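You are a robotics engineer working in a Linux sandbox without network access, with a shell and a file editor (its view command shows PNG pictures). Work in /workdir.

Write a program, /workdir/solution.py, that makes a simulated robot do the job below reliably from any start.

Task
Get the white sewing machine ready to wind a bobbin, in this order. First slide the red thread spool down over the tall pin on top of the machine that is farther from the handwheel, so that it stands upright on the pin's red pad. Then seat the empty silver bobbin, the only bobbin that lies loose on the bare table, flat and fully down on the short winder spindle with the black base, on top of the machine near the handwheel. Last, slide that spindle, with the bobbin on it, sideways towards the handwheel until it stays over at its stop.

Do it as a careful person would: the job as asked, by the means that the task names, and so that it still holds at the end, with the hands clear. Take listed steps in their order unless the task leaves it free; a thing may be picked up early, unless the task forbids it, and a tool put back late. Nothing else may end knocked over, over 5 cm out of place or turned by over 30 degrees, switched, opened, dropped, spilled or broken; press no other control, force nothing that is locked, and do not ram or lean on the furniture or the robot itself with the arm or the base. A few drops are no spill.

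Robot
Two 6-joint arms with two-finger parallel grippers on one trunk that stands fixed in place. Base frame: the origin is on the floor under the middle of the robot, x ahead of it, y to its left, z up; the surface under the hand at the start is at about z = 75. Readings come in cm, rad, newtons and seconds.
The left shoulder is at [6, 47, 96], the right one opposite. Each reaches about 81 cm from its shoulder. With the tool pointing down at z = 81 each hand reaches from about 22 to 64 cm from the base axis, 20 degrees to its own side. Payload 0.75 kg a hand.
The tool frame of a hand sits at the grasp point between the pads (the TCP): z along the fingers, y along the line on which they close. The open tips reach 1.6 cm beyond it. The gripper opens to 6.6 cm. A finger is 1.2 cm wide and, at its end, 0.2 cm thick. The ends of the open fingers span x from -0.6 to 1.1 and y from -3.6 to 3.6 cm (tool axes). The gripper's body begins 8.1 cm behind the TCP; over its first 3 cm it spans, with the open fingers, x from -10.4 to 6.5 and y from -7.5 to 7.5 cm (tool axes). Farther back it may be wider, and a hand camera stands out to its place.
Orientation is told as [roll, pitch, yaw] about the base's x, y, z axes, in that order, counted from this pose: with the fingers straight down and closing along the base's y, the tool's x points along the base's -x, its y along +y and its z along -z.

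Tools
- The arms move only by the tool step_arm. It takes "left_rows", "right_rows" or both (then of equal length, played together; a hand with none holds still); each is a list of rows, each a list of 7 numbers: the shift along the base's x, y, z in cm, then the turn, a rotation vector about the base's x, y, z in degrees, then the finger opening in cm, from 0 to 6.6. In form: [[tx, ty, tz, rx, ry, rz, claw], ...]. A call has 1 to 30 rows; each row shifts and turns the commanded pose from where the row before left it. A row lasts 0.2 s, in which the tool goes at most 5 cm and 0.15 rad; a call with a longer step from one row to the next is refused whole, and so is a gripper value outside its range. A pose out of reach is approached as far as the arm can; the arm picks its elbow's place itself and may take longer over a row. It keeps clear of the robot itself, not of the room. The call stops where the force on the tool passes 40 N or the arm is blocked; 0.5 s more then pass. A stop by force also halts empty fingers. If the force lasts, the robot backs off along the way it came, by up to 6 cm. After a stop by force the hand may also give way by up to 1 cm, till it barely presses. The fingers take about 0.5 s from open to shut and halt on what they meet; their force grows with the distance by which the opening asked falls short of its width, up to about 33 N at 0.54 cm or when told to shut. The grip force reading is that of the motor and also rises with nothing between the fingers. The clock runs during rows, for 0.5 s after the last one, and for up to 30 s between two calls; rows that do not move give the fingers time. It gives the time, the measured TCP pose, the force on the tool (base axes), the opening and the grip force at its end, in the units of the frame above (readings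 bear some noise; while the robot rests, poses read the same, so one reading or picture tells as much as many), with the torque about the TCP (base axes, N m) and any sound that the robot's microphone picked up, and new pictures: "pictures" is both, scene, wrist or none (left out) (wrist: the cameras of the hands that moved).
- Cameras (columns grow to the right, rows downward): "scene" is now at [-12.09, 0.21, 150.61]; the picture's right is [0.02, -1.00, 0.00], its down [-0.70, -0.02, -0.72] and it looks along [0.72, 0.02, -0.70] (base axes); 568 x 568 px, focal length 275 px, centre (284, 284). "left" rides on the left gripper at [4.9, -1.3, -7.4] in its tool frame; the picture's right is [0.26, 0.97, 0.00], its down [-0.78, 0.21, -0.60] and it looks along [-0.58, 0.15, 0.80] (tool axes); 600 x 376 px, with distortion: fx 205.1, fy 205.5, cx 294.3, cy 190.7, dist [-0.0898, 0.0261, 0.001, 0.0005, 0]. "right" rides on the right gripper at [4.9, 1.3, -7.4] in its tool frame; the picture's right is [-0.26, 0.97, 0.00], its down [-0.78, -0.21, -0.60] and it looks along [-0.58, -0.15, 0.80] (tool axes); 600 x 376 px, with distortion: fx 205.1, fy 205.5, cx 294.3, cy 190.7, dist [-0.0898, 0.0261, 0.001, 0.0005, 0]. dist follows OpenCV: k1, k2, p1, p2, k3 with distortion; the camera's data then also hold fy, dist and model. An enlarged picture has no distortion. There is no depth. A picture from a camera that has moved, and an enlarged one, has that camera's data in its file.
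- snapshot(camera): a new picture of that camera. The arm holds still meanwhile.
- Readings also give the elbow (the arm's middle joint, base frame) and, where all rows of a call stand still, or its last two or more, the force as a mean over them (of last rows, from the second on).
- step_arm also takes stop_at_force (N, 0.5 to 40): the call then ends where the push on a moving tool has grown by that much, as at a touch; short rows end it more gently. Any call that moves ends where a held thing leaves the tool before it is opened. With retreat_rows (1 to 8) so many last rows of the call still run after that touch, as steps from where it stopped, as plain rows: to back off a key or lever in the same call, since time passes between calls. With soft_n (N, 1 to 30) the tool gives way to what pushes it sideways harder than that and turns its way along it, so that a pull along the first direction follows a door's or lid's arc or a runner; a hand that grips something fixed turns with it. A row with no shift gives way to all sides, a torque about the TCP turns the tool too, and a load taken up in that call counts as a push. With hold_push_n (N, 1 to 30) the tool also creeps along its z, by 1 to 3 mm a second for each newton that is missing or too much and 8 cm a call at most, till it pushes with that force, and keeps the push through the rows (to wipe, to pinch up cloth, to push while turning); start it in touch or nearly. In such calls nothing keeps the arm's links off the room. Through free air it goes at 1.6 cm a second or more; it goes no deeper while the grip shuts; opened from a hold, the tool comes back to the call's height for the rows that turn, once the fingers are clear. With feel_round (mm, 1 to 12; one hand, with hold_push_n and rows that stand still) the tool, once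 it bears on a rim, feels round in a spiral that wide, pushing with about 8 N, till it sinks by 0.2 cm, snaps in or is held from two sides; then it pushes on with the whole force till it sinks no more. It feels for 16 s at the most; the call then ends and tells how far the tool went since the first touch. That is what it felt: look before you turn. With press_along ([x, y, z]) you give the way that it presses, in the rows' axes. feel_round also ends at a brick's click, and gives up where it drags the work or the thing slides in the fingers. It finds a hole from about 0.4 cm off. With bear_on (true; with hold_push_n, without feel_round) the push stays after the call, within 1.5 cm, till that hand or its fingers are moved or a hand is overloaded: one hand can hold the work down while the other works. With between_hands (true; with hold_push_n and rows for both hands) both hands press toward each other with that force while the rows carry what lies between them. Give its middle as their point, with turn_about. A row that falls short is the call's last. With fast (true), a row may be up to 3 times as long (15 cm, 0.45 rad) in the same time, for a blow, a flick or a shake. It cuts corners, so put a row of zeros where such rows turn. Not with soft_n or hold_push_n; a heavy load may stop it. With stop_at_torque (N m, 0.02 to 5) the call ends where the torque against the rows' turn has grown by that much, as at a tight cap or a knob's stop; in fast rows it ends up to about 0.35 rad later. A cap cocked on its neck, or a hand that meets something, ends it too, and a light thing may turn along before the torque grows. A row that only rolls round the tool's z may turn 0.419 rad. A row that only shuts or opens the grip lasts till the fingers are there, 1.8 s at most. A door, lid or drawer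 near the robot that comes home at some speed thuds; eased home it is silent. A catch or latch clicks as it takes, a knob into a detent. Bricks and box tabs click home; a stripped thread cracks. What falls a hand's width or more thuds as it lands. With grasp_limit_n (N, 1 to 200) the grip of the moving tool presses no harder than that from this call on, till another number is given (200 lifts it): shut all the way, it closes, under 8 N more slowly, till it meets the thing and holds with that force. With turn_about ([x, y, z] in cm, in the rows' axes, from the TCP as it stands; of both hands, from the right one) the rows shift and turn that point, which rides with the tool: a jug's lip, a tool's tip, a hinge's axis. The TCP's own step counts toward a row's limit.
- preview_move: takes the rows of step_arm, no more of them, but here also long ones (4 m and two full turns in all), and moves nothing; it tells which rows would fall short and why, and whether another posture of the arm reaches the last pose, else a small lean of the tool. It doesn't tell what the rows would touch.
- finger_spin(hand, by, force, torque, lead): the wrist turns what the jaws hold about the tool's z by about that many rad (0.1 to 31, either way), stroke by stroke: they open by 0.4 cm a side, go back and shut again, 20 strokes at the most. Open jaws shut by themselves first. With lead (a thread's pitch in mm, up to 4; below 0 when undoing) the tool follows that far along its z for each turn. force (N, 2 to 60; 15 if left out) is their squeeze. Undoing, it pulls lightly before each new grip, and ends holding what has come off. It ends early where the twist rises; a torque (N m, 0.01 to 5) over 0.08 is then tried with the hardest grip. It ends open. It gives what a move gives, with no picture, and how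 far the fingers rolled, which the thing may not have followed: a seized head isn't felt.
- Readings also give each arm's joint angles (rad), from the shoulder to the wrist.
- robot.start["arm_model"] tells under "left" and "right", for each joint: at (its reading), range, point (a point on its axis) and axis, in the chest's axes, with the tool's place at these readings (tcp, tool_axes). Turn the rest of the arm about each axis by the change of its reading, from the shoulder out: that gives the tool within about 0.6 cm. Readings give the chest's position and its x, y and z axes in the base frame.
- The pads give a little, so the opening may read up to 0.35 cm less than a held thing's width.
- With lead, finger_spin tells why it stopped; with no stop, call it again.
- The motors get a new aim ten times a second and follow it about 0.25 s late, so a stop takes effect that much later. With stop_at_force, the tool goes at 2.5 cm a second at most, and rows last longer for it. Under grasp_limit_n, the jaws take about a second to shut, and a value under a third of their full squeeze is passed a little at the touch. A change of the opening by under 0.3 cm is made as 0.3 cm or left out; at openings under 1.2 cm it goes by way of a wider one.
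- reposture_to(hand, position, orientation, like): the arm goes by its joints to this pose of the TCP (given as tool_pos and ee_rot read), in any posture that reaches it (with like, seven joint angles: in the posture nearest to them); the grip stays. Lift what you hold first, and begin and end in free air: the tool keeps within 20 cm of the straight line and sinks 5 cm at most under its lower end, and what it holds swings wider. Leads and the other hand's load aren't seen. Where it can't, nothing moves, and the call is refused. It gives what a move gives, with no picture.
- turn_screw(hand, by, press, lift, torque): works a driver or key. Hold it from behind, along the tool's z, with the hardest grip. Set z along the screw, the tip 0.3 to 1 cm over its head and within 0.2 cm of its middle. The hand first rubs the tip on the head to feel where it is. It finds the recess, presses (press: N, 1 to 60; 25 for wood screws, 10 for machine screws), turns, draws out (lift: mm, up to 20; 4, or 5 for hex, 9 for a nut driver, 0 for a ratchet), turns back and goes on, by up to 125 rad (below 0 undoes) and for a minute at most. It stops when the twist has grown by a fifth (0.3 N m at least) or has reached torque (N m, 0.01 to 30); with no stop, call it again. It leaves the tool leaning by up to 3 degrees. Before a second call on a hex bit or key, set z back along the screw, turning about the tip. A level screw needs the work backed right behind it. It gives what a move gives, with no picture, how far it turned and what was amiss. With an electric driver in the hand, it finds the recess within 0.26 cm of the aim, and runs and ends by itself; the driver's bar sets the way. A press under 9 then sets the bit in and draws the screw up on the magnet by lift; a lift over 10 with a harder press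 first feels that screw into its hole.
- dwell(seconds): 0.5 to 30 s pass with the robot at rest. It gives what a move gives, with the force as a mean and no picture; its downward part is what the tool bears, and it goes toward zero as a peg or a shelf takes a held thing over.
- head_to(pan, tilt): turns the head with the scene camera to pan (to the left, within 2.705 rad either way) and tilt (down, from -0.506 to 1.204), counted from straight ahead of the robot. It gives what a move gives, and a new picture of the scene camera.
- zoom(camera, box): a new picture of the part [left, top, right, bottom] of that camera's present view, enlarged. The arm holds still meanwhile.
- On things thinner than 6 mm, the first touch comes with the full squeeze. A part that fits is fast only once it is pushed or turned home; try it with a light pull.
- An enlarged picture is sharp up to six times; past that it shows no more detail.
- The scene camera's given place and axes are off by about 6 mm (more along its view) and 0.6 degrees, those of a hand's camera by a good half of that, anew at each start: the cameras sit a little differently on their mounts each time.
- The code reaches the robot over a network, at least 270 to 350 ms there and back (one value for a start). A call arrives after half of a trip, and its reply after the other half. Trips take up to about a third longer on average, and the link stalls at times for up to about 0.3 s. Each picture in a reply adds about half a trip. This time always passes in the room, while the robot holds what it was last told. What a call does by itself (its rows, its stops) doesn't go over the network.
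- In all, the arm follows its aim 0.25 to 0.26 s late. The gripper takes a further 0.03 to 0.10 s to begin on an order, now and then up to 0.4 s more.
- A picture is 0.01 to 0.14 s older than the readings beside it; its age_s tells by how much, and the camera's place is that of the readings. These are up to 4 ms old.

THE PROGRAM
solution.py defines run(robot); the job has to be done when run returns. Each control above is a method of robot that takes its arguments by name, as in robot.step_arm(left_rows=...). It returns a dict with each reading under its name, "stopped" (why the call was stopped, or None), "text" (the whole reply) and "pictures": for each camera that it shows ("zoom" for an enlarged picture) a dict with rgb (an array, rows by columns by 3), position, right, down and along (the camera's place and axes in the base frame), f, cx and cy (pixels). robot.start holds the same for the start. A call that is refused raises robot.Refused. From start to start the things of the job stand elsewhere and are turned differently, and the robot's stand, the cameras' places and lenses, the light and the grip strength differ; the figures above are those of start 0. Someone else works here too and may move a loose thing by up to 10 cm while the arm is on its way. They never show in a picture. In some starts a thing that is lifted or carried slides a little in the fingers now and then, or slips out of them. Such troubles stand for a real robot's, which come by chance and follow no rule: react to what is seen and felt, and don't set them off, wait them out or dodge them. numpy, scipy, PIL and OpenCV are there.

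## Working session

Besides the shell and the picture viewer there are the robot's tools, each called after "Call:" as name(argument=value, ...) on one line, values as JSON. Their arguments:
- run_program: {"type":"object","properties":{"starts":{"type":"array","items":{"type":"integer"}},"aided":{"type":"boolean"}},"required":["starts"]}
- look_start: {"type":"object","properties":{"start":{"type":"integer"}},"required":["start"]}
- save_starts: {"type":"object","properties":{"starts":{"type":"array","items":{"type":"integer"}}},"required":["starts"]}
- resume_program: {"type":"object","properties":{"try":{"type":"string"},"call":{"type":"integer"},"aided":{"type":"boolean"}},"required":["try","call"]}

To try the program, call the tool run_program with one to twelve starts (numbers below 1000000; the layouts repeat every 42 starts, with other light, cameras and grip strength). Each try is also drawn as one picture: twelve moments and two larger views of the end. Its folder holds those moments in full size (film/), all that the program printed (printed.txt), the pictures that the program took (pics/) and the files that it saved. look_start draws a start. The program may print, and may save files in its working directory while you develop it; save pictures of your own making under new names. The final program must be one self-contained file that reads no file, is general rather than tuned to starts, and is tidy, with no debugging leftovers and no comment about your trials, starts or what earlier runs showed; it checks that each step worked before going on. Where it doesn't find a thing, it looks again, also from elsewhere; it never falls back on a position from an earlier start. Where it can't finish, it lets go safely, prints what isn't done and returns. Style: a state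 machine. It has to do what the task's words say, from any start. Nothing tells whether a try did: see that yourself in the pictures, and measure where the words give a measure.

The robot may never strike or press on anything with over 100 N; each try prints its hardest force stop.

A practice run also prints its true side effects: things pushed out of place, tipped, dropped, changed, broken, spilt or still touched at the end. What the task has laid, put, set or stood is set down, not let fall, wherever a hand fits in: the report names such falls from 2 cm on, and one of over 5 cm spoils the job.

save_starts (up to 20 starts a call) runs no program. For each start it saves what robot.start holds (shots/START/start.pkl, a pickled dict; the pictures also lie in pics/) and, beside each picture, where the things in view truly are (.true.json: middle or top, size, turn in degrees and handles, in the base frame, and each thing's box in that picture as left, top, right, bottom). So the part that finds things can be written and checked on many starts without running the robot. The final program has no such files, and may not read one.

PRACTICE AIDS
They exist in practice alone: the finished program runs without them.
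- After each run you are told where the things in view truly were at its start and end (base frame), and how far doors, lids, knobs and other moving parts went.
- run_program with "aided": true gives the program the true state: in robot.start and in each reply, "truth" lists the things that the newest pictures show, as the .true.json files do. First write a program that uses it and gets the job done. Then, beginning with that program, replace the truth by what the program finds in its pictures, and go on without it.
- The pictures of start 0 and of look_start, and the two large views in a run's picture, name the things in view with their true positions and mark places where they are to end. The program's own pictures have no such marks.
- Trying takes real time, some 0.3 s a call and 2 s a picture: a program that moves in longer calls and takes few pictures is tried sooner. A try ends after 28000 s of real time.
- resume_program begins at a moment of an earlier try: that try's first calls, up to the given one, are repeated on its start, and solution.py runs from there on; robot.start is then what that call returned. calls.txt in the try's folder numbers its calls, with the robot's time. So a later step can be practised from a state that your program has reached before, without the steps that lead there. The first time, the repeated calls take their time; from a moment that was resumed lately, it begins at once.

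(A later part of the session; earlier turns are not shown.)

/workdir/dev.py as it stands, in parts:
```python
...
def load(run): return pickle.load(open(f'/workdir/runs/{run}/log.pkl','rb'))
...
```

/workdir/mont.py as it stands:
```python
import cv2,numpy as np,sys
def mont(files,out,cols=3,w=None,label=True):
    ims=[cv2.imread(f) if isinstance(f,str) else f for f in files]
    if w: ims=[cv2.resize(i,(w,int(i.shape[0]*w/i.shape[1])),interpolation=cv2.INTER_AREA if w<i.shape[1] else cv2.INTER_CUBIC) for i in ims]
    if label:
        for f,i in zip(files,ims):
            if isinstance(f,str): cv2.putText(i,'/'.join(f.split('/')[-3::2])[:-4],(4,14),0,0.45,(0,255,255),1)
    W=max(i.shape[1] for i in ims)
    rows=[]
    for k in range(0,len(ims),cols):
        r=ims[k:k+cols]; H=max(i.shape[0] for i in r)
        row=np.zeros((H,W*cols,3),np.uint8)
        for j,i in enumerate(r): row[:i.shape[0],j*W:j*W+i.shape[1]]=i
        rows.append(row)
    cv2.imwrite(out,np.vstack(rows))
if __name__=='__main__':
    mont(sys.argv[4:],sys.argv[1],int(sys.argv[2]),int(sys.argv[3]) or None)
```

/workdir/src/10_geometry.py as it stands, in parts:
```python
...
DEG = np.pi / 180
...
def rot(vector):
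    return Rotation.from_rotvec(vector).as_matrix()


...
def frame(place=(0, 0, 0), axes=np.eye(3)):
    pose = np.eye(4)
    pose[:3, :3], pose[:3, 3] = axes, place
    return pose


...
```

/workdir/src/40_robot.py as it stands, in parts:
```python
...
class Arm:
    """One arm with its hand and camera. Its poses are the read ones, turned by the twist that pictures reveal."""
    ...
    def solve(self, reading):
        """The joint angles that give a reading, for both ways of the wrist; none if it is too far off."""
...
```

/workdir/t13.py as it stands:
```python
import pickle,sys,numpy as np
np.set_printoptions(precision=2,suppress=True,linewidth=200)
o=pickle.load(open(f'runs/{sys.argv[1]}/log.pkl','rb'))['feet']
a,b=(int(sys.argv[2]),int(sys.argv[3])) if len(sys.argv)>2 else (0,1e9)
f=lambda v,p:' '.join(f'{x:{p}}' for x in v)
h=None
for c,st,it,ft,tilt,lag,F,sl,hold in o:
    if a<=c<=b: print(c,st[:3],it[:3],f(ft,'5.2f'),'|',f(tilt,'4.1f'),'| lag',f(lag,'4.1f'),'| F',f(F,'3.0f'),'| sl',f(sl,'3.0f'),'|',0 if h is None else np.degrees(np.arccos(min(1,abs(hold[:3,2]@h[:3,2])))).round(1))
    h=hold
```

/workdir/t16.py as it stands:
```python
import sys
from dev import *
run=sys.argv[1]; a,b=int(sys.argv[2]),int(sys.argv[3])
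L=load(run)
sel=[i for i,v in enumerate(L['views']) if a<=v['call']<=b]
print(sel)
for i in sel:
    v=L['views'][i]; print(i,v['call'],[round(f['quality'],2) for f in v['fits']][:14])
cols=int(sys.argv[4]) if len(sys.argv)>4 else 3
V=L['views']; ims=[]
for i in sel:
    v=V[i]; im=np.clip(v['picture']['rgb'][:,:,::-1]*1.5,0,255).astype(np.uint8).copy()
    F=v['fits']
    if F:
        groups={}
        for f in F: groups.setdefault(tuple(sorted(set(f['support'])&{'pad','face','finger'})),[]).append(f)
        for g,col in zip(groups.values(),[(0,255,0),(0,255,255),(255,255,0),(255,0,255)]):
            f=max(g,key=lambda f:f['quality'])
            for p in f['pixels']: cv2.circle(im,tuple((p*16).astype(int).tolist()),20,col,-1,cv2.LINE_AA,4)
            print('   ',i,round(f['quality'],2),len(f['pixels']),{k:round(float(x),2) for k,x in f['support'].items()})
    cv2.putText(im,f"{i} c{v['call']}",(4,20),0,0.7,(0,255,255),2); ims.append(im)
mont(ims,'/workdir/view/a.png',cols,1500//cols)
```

View /workdir/view/a.png

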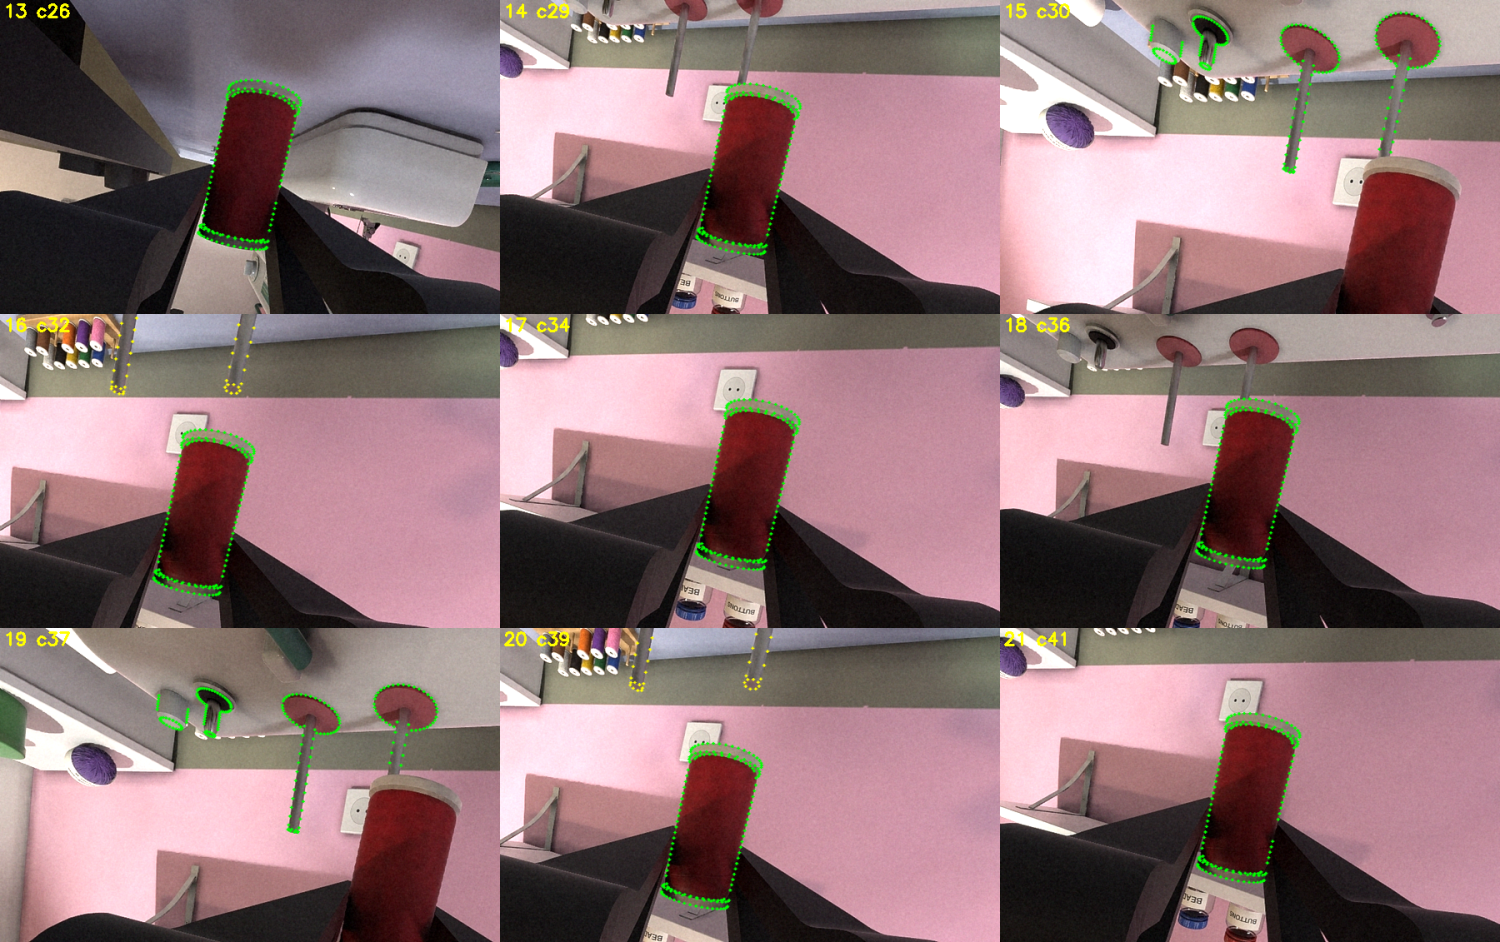

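```bash
cd /workdir && cat > t17.py <<'EOF'
import sys
from dev import *
# print joint path (own IK of commanded rows) of the calls that fell short
run=sys.argv[1]
L=load(run); log=L['log']
import re
for i,(name,kw,r) in enumerate(log):
    k=[k for k in r if 'out of reach' in k]
    if name=='step_arm' and (k or r.get('stopped')):
        side='left' if 'left_rows' in kw else 'right'
        prev=[x for x in log[:i] if side+'_tool_pos' in x[2]][-1][2]
        class R: start=dict(prev,pictures={side:dict(position=[0,0,0],right=X,down=Y,along=Z)})
        a=Arm(R,side); q=a.joints; pose=a.reading
        msg=r[k[0]] if k else r['stopped']
        print(i+1,side,msg[:110]); n=int(re.search(r'row (\d+)',msg).group(1))
        print('  start',q)
        for j,row in enumerate(kw[side+'_rows'][:n+2]):
            pose=frame(pose[:3,3]+row[:3],rot(np.array(row[3:6])*DEG)@pose[:3,:3])
            s=a.solve(pose)
            if s: q=min(s,key=lambda s:abs(s-q).sum())
            if j>=n-5: print('  ',j+1,q)
        print('  end  ',np.delete(r[side+'_joint angles'],2), r[side+'_force'])
EOF
python3 t17.py 026_start4; python3 t17.py 026_start8; python3 - <<'EOF'
import pickle
L=pickle.load(open('/workdir/runs/026_start4/log.pkl','rb'))
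print([(e[0],e[2][:4]) for e in L['events'][:46]])
EOF
head -20 runs/026_start4/printed.txt
```

```text
106 right row 8 (row 8: the arm can't take that pose from this posture; short by 0.8 cm and 0.035 rad)
  start [ 1.11   0.944  1.251 -1.489 -0.536  1.115]
   4 [ 1.15   0.817  1.226 -1.303 -0.317  1.16 ]
   5 [ 1.164  0.776  1.218 -1.216 -0.245  1.15 ]
   6 [ 1.177  0.733  1.21  -1.09  -0.175  1.101]
   7 [ 1.191  0.691  1.203 -0.854 -0.108  0.943]
   8 [ 1.204  0.648  1.196 -0.17  -0.056  0.336]
   9 [ 1.218  0.605  1.189  1.065 -0.069 -0.82 ]
   10 [ 1.232  0.562  1.183  1.521 -0.129 -1.197]
  end   [ 1.201  0.707  1.126 -1.114 -0.01   1.236] [3.6, 1.8, -3.9]
124 right row 13 (row 13: the arm can't take that pose from this posture; short by 0.8 cm and 0.035 rad)
  start [ 1.121  0.387  0.99  -1.051  1.271  1.124]
   9 [ 1.226  0.557  0.949 -1.159  0.417  1.376]
   10 [ 1.24   0.578  0.945 -1.168  0.31   1.403]
   11 [ 1.253  0.598  0.942 -1.172  0.204  1.425]
   12 [ 1.267  0.618  0.939 -1.153  0.097  1.423]
   13 [ 1.28   0.637  0.937 -1.77  -0.012  2.058]
   14 [ 1.294  0.656  0.936 -1.298 -0.118  1.603]
   15 [ 1.303  0.669  0.935 -1.288 -0.189  1.605]
  end   [ 1.276  0.616  0.951 -0.998  0.026  1.311] [0.3, -14.0, 7.2]
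139 right row 26 (row 26: joint 4 at its end (1 is at the shoulder); short by 1.7 cm and 0.07 rad)
  start [ 1.044  0.785  1.459 -1.415 -0.593  0.972]
   22 [ 0.633 -0.16   1.723 -1.53  -0.223  1.293]
   23 [ 0.594 -0.183  1.728 -1.48  -0.158  1.25 ]
   24 [ 0.555 -0.205  1.733 -1.456 -0.094  1.233]
   25 [ 0.516 -0.228  1.738 -1.633 -0.029  1.417]
   26 [ 0.476 -0.25   1.742 -0.948  0.039  0.739]
   27 [ 0.437 -0.272  1.746 -1.044  0.105  0.842]
   28 [ 0.398 -0.293  1.75  -1.014  0.171  0.819]
  end   [ 0.492 -0.187  1.658 -2.238 -0.033  2.012] [12.1, 4.7, 0.9]
140 right row 2 (row 2: joint 4 at its end (1 is at the shoulder); short by 2.2 cm and 0.07 rad)
  start [ 0.492 -0.187  1.658 -2.238 -0.033  2.012]
   1 [ 0.48  -0.196  1.662 -2.153 -0.009  1.929]
   2 [ 0.457 -0.21   1.664 -2.085  0.037  1.864]
   3 [ 0.421 -0.231  1.668 -1.983  0.106  1.767]
   4 [ 0.386 -0.251  1.672 -1.881  0.175  1.669]
  end   [ 0.473 -0.192  1.658 -2.395 -0.026  2.168] [7.6, 3.0, 1.9]
141 right row 2 (row 2: joint 4 at its end (1 is at the shoulder); short by 1.6 cm and 0.07 rad)
  start [ 0.473 -0.192  1.658 -2.395 -0.026  2.168]
   1 [ 0.462 -0.202  1.663 -2.307 -0.004  2.083]
   2 [ 0.44  -0.215  1.665 -2.237  0.04   2.016]
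   3 [ 0.407 -0.235  1.669 -2.133  0.106  1.916]
   4 [ 0.374 -0.254  1.672 -2.029  0.172  1.816]
  end   [ 0.452 -0.201  1.658 -2.421 -0.012  2.196] [3.4, 3.5, -1.0]
147 right row 27 (row 27: the arm can't take that pose from this posture; short by 0.6 cm and 0.017 rad)
  start [-0.389 -0.668  1.698  0.183  1.587 -0.33 ]
   23 [ 0.647 -0.159  1.508 -1.007  0.253  0.673]
   24 [ 0.667 -0.143  1.538 -1.062  0.189  0.725]
   25 [ 0.687 -0.128  1.568 -1.127  0.125  0.787]
   26 [ 0.707 -0.113  1.598 -1.233  0.062  0.892]
   27 [ 0.727 -0.097  1.628  0.105 -0.008 -0.449]
   28 [ 0.747 -0.082  1.658 -1.088 -0.066  0.742]
   29 [ 0.766 -0.067  1.688 -1.188 -0.13   0.84 ]
  end   [ 0.724 -0.099  1.616 -1.269  0.014  0.92 ] [0.5, 2.8, 1.5]
78 left stopped in row 4 (left hand): the force on the tool passed its limit at 40 N (the readings are from after the 
  start [-0.185  0.586  2.47  -1.827 -1.131  0.11 ]
   1 [-0.187  0.588  2.47  -1.827 -1.128  0.111]
   2 [-0.188  0.591  2.469 -1.826 -1.123  0.11 ]
   3 [-0.188  0.594  2.468 -1.824 -1.118  0.109]
   4 [-0.188  0.594  2.468 -1.824 -1.118  0.109]
   5 [-0.188  0.594  2.468 -1.824 -1.118  0.109]
   6 [-0.188  0.594  2.468 -1.824 -1.118  0.109]
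  end   [-0.185  0.586  2.47  -1.824 -1.126  0.113] [-0.8, -0.8, 0.2]
89 left stopped in row 5 (left hand): the force on the tool passed its limit at 40 N (the readings are from after the 
  start [-0.201  0.623  2.461 -1.813 -1.154  0.065]
   1 [-0.201  0.626  2.461 -1.816 -1.149  0.065]
   2 [-0.2    0.629  2.46  -1.815 -1.143  0.065]
   3 [-0.2    0.631  2.459 -1.814 -1.138  0.064]
   4 [-0.2    0.631  2.459 -1.814 -1.138  0.064]
   5 [-0.2    0.631  2.459 -1.814 -1.138  0.064]
   6 [-0.2    0.631  2.459 -1.814 -1.138  0.064]
   7 [-0.2    0.631  2.459 -1.814 -1.138  0.064]
  end   [-0.195  0.63   2.461 -1.81  -1.143  0.065] [1.1, 1.2, 1.0]
172 left row 8 (row 8: the arm can't take that pose from this posture; short by 1.9 cm and 0.105 rad)
  start [ 0.965  0.496  0.803 -0.552  0.798  0.593]
   4 [ 0.965  0.383  1.028 -0.59   0.407  0.597]
   5 [ 0.965  0.346  1.101 -0.599  0.278  0.593]
   6 [ 0.965  0.31   1.174 -0.597  0.149  0.579]
   7 [ 0.965  0.274  1.247 -0.36   0.02   0.329]
   8 [ 0.965  0.238  1.32  -0.721 -0.11   0.677]
   9 [ 0.965  0.202  1.393 -0.708 -0.239  0.652]
   10 [ 0.964  0.166  1.465 -0.716 -0.369  0.647]
  end   [ 0.962  0.318  1.232 -0.435  0.024  0.407] [7.3, -21.5, 1.8]
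185 left row 8 (row 8: the arm can't take that pose from this posture; short by 0.5 cm and 0.017 rad)
  start [ 0.719  0.424  2.243 -1.131 -0.874  0.464]
   4 [ 0.793  0.205  2.311 -0.843 -0.523  0.364]
   5 [ 0.82   0.133  2.333 -0.76  -0.403  0.343]
   6 [ 0.846  0.06   2.354 -0.695 -0.283  0.34 ]
   7 [ 0.874 -0.012  2.375 -0.689 -0.162  0.397]
   8 [ 0.901 -0.085  2.395 -1.175 -0.05   0.946]
   9 [ 0.929 -0.157  2.414  0.127  0.097 -0.292]
   10 [ 0.958 -0.228  2.433  0.013  0.216 -0.114]
  end   [ 0.888 -0.068  2.377 -0.972 -0.059  0.712] [11.7, -10.0, -4.5]
[(0, 'surv'), (5, 'insp'), (6, 'find'), (8, 'appr'), (10, 'gras'), (18, 'reco'), (18, 'rele'), (20, 'insp'), (23, 'find'), (81, 'reco'), (81, 'insp'), (82, 'find'), (85, 'appr'), (87, 'gras'), (103, 'reco'), (104, 'carr'), (106, 'reco'), (106, 'carr'), (110, 'reco'), (110, 'carr'), (114, 'reco'), (114, 'carr'), (118, 'reco'), (118, 'carr'), (122, 'reco'), (122, 'set_'), (124, 'reco'), (124, 'set_'), (134, 'rele'), (138, 'insp'), (139, 'reco'), (139, 'insp'), (140, 'reco'), (140, 'insp'), (141, 'reco'), (141, 'insp'), (144, 'find'), (146, 'appr'), (147, 'reco'), (147, 'insp'), (150, 'find'), (152, 'appr'), (154, 'gras'), (167, 'carr'), (171, 'thre'), (173, 'reco')]
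grasp: the red spool isn't where it was
find: the red spool is nowhere to be seen
grasp: the red spool can't be made out in the hand
   ! 106 step_arm {'right hand out of reach, approached as far as the arm can': "row 8 (row 8: the arm can't take that pose from this posture; short by 0.8 cm and 0.035 rad)"}
carry: the right arm was held up: right hand out of reach, approached as far as the arm can
carry: the machine's top can't be made out
carry: the machine's top can't be made out
carry: the machine's top can't be made out
carry: the machine's top can't be made out
   ! 124 step_arm {'right hand out of reach, approached as far as the arm can': "row 13 (row 13: the arm can't take that pose from this posture; short by 0.8 cm and 0.035 rad)"}
set_down: the right arm was held up: right hand out of reach, approached as far as the arm can
   ! 139 step_arm {'right hand out of reach, approached as far as the arm can': 'row 26 (row 26: joint 4 at its end (1 is at the shoulder); short by 1.7 cm and 0.07 rad)'}
inspect: the right arm was held up: right hand out of reach, approached as far as the arm can
   ! 140 step_arm {'right hand out of reach, approached as far as the arm can': 'row 2 (row 2: joint 4 at its end (1 is at the shoulder); short by 2.2 cm and 0.07 rad)'}
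inspect: the right arm was held up: right hand out of reach, approached as far as the arm can
   ! 141 step_arm {'right hand out of reach, approached as far as the arm can': 'row 2 (row 2: joint 4 at its end (1 is at the shoulder); short by 1.6 cm and 0.07 rad)'}
inspect: the right arm was held up: right hand out of reach, approached as far as the arm can
   ! 147 step_arm {'right hand out of reach, approached as far as the arm can': "row 27 (row 27: the arm can't take that pose from this posture; short by 0.6 cm and 0.017 rad)"}
approach: the right arm was held up: right hand out of reach, approached as far as the arm can
thread: the red spool has shifted in the hand
```

```bash
cd /workdir && cat t4.py; python3 t16.py 026_start4 10 18 4 | sed 's/np.str_//g; s/np.float64//g' | cut -c1-150
```

```text
from dev import *
import time
from multiprocessing import Pool
def one(n):
    st=pickle.load(open(f'shots/{n}/start.pkl','rb')); job=Job(Fake(st))
    M,sp,bo,teal=start_truth(n); out=f'{n:2d}'; job.machine=M; job.neighbours=[RED_SPOOL.body(frame(teal))]
    az=lambda h:heading(M[:3,:3].T@h[:3,2])/DEG
    for item,p in ((RED_SPOOL,sp),(EMPTY_BOBBIN,bo)):
        if item is EMPTY_BOBBIN: job.mounted[RED_SPOOL]=np.zeros(3)
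        if p is None: out+=' unseen'; continue
        t=time.time(); pose=frame([*p[:2],75+item.half])
        P=plan_transfer(job.arms,item,pose,item.on_post(M),place_path,job.room(),job.room(item))
        if P is None: out+=f' | {item.name} NONE {p[:2]} {time.time()-t:.1f}s'; continue
        hold=inverse(P.pick.hand)@pose
        pl=best_move(P.arm,hands_round(item.on_post(M),hold),lambda h:place_path(item,h),job.room(item),near=P.pick.joints[-1])
        out+=f' | {P.arm.side[0]} c{P.cost:.1f} p{np.arcsin(-P.pick.hand[2,2])/DEG:.0f} h{P.pick.hand[2,3]-75:.1f} pick{heading(P.pick.hand[:3,2])/DEG:4.0f} ({P.pick.cost:.1f}) put{az(pl.hand):4.0f} el{pl.joints[:,2].min():.2f} w{pl.joints[2,4]:.1f}'
    t=time.time(); item=EMPTY_BOBBIN
    P=plan_shove(job.arms,item,item.on_post(M),-0.8*M[:3,1],job.room(item))
    out+=' | slide NONE' if P is None else f' | {P.arm.side[0]} c{P.cost:.1f} p{np.arcsin(-P.pick.hand[2,2])/DEG:.0f} h{P.pick.hand[2,3]-104.9:.1f} {az(P.pick.hand):4.0f} el{P.pick.joints[:,2].min():.2f}'
    return out
with Pool(2) as p: print('\n'.join(p.map(one,range(42))))
[7, 8, 9, 10]
7 11 [(0.81), (0.83), (0.82), (0.81), (0.81)]
8 12 [(0.71), (0.71), (0.71), (0.71), (0.71)]
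9 14 [(0.56), (0.54), (0.52), (0.75), (0.56)]
10 18 [(0.49), (0.48), (0.5), (0.5), (0.44)]
    7 0.83 105 {('hole'): 0.95, ('face'): 0.75, ('thread'): 0.96, ('rim'): 0.62}
    8 0.71 105 {('hole'): 0.97, ('face'): 0.62, ('thread'): 0.9, ('rim'): 0.33}
    9 0.75 161 {('hole'): 0.47, ('neck'): 0.86, ('face'): 0.82, ('thread'): 0.82, ('rim'): 0.61}
    10 0.5 147 {('face'): 0.75, ('thread'): 0.38, ('neck'): 0.27, ('rim'): 0.53}
```

View /workdir/view/a.png

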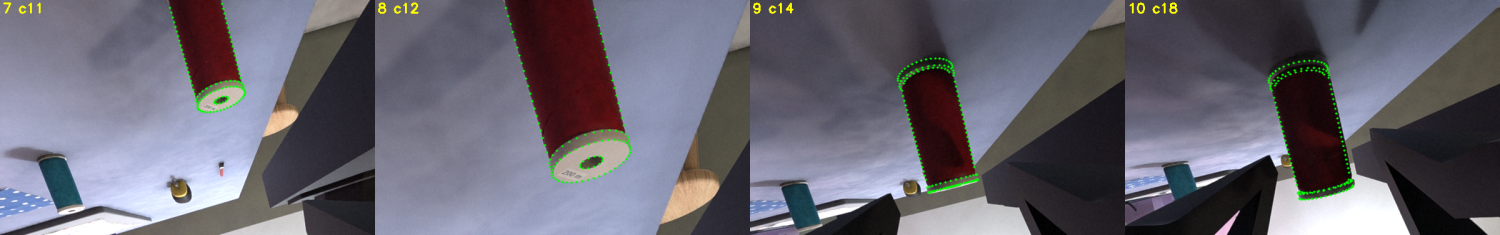

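```bash
cd /workdir && python3 - <<'EOF'
from dev import *
L=load('026_start4'); V=L['views']
ims=[]
sel=[10]+[i for i,v in enumerate(V) if 96<=v['call']<=110]
print(sel,[V[i]['call'] for i in sel])
for i in sel[:9]:
    v=V[i]; im=np.clip(255*(v['picture']['rgb'][:,:,::-1]/255.)**0.55,0,255).astype(np.uint8).copy()
    f=max(v['fits'],key=lambda f:f['quality'])
    for p in f['pixels'][::2]: cv2.circle(im,tuple((p*16).astype(int).tolist()),14,(0,255,0),-1,cv2.LINE_AA,4)
    cv2.putText(im,f"{i} c{v['call']} {f['quality']:.2f}",(4,20),0,0.7,(0,255,255),2); ims.append(im)
    print(i,{str(k):round(float(x),2) for k,x in f['support'].items()})
mont(ims,'view/a.png',3,600)
v=V[10]; print(v['picture']['rgb'][180:220:10,280:330:10])
EOF
```

```text
[10, 45, 46, 47, 48, 49, 50] [18, 101, 103, 105, 107, 109, 110]
10 {'face': 0.75, 'thread': 0.38, 'neck': 0.27, 'rim': 0.53}
45 {'face': 0.6, 'thread': 0.9, 'neck': 0.39, 'rim': 0.65}
46 {'face': 0.56, 'thread': 0.61, 'neck': 0.36, 'rim': 0.71}
47 {'face': 0.82, 'thread': 0.66, 'neck': 0.66, 'rim': 0.37}
48 {'face': 0.72, 'thread': 0.75, 'neck': 0.72, 'rim': 0.47}
49 {'face': 0.78, 'thread': 0.69, 'neck': 0.55, 'rim': 0.54}
50 {'spindle': 0.65, 'pad': 0.01, 'point': 0.45, 'base': 0.06, 'tip': 0.27, 'pin': 0.41, 'stop': 0.44}
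[[[21  5  8]
  [17  4  5]
  [15  4  5]
  [15  4  5]
  [15  2  3]]

 [[21  7  8]
  [21  8  8]
  [16  4  5]
  [16  6  8]
  [15  5  5]]

 [[29  8 11]
  [25  4  6]
  [19  5  7]
  [16  4  6]
  [14  3  5]]

 [[29  9 10]
  [32  8  9]
  [37  7  9]
  [32  6  7]
  [19  5  9]]]
```

View /workdir/view/a.png

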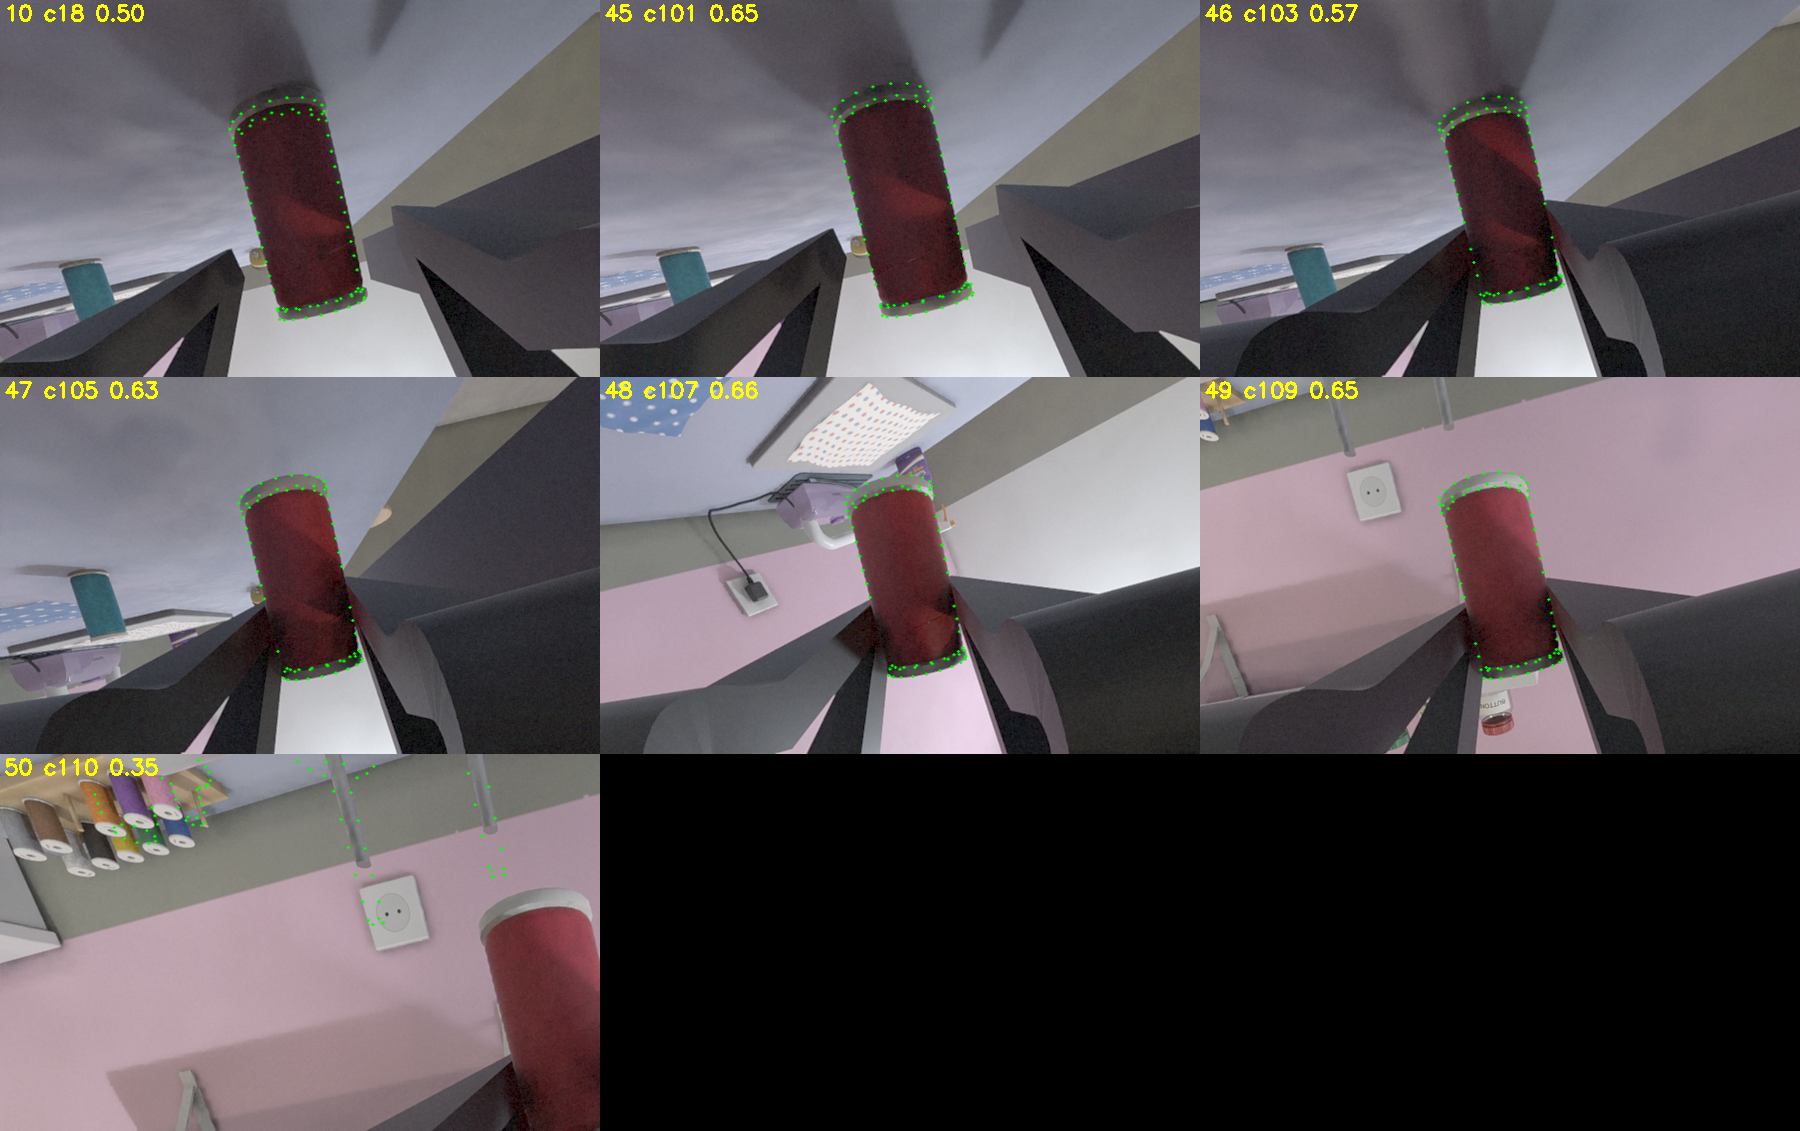

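```bash
cd /workdir && python3 t13.py 026_start5 46 70; echo; python3 t13.py 026_start9 27 51; python3 t4.py > /tmp/t4_both.txt; sed -e 's/^def one(n):/_s=Arm.solve\nArm.solve=lambda s,r:_s(s,r)[:1]\ndef one(n):/' t4.py > /tmp/t4b.py; cp /tmp/t4b.py t4b.py; python3 t4b.py > /tmp/t4_pos.txt; cat /tmp/t4_both.txt; diff /tmp/t4_both.txt /tmp/t4_pos.txt | grep '^>'
```

```text
48 thr red  0.06 -0.08  2.06 | -0.1  0.3 | lag -0.2 -0.2 -0.6 | F -20   2 -10 | sl  -1  13  -5 | 0
50 thr red  0.10 -0.04  1.21 | -0.1 -6.4 | lag -0.1  0.0 -0.1 | F  -3   1   2 | sl   2  13   3 | 0.2
52 thr red  0.03 -0.15  0.49 |  0.7 -6.1 | lag  0.0 -0.0 -0.6 | F   6  -1   7 | sl  -1   8   6 | 0.1
54 thr red -0.04 -0.19  0.23 |  0.9 -6.4 | lag  0.1 -0.1 -0.8 | F   9  -2   8 | sl  -1   5   6 | 0.1
56 thr red -0.04 -0.18 -0.10 |  1.0 -6.5 | lag  0.2 -0.1 -1.1 | F  12  -2   8 | sl  -1  -0   6 | 0.1
58 thr red -0.01 -0.10 -0.24 |  1.0 -6.6 | lag  0.2 -0.1 -1.0 | F  10  -2   6 | sl  -0   0   5 | 0.0
60 low red -0.01 -0.06 -0.54 |  1.3 -6.7 | lag  0.1 -0.0 -1.1 | F  13  -2   8 | sl   1  -2   6 | 0.1
62 low red  0.08 -0.04 -1.75 |  0.9 -0.2 | lag  0.6 -0.3 -2.5 | F  23  -3   7 | sl  -2 -21   5 | 0.1
63 low red  0.00 -0.01 -2.64 |  0.2  0.7 | lag  0.6 -0.2 -2.5 | F  23  -3   6 | sl  -2 -23   5 | 0.0
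64 low red -0.03 -0.01 -3.64 | -0.2  0.2 | lag  0.6 -0.0 -2.6 | F  23  -3   5 | sl  -1 -24   5 | 0.0
65 low red -0.09 -0.03 -4.35 | -0.2 -0.4 | lag  0.2  0.1 -1.4 | F  16  -1   6 | sl   1  -8   6 | 0.0
66 low red -0.06  0.00 -5.02 |  0.3 -0.1 | lag -0.2 -0.0  0.0 | F   0  -0   4 | sl  -0  13   5 | 0.0
67 low red  0.02 -0.02 -5.16 | -0.0 -0.1 | lag -0.1 -0.2 -0.1 | F   6  -2   9 | sl  -2  17  10 | 0.0
68 low red  0.17 -0.05 -5.17 | -0.9  0.1 | lag  0.1 -0.2  0.1 | F  12  -2  12 | sl  -2  17  13 | 0.0
69 low red  0.10 -0.04 -5.16 | -0.6  0.1 | lag  0.0 -0.2  0.2 | F  -5  -0   0 | sl  -2   9   0 | 0.0

29 thr red  0.23  0.07  2.05 | -0.6 -0.2 | lag -0.0  0.2 -0.7 | F -26  -0 -14 | sl   2  12  -7 | 0
31 thr red  0.22 -0.27  1.07 | -0.2 -5.9 | lag  0.8  0.1 -2.6 | F  28   1  12 | sl   2 -22   4 | 0.4
33 thr red -0.01 -0.18  0.73 |  1.1 -6.0 | lag  0.6  0.1 -1.7 | F  16   1   7 | sl   3 -11   3 | 0.6
35 thr red -0.06 -0.21 -0.02 |  1.8 -6.2 | lag  0.4  0.0 -1.7 | F  14   1   6 | sl   2 -10   3 | 0.2
37 thr red -0.07 -0.21 -0.04 |  2.0 -6.3 | lag  0.4 -0.0 -1.6 | F  21   1  12 | sl   2  -4   8 | 0.2
39 thr red -0.06 -0.20 -0.05 |  1.8 -6.3 | lag  0.4  0.0 -1.4 | F   9  -0   3 | sl  -0  -8   1 | 0.3
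41 thr red -0.08 -0.05 -0.26 |  2.0 -6.3 | lag  0.3  0.1 -1.5 | F  22   1  11 | sl   2 -10   6 | 0.1
43 low red -0.07 -0.02 -0.38 |  1.6 -6.2 | lag  0.3  0.0 -1.4 | F  19  -0  10 | sl  -0  -7   6 | 0.4
45 low red  0.03 -0.10 -1.73 |  0.3 -0.1 | lag  0.6 -0.2 -2.7 | F  19  -0   4 | sl  -2 -24   1 | 0.3
46 low red -0.09 -0.02 -2.80 |  0.5 -0.0 | lag  0.6 -0.2 -2.7 | F  28   0   8 | sl  -2 -23   6 | 0.0
47 low red -0.09  0.00 -3.79 | -0.2  0.4 | lag  0.5 -0.2 -2.8 | F  27   1   7 | sl  -1 -24   6 | 0.0
48 low red -0.10  0.04 -4.35 | -0.1  0.1 | lag  0.1  0.0 -1.1 | F  15   1   7 | sl   1  -3   7 | 0.0
49 low red  0.07 -0.02 -5.14 |  0.1 -0.1 | lag -0.1  0.0 -0.1 | F  -9   0  -0 | sl   2  15   0 | 0.0
50 low red  0.09 -0.01 -5.15 | -0.4 -0.1 | lag  0.3 -0.2 -0.9 | F  20   0  11 | sl  -1   2  12 | 0.0
51 low red  0.09 -0.01 -5.15 | -0.7 -0.1 | lag  0.2 -0.2 -0.1 | F  20   0  13 | sl  -2   8  14 | 0.0multiprocessing.pool.RemoteTraceback: 
"""
Traceback (most recent call last):
  File "/workdir/t4.py", line 5, in one
    st=pickle.load(open(f'shots/{n}/start.pkl','rb')); job=Job(Fake(st))
                                                           ~~~^^^^^^^^^^
  File "/workdir/src/60_job.py", line 16, in __init__
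    self.troubles = (Setback, robot.Refused)
                              ^^^^^^^^^^^^^
AttributeError: 'Fake' object has no attribute 'Refused'
"""

The above exception was the direct cause of the following exception:

Traceback (most recent call last):
  File "/workdir/t4.py", line 21, in <module>
    with Pool(2) as p: print('\n'.join(p.map(one,range(42))))
                                       ~~~~~^^^^^^^^^^^^^^^
AttributeError: 'Fake' object has no attribute 'Refused'
multiprocessing.pool.RemoteTraceback: 
"""
Traceback (most recent call last):
  File "/workdir/t4b.py", line 7, in one
    st=pickle.load(open(f'shots/{n}/start.pkl','rb')); job=Job(Fake(st))
                                                           ~~~^^^^^^^^^^
  File "/workdir/src/60_job.py", line 16, in __init__
    self.troubles = (Setback, robot.Refused)
                              ^^^^^^^^^^^^^
AttributeError: 'Fake' object has no attribute 'Refused'
"""

The above exception was the direct cause of the following exception:

Traceback (most recent call last):
  File "/workdir/t4b.py", line 23, in <module>
    with Pool(2) as p: print('\n'.join(p.map(one,range(42))))
                                       ~~~~~^^^^^^^^^^^^^^^
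AttributeError: 'Fake' object has no attribute 'Refused'
```

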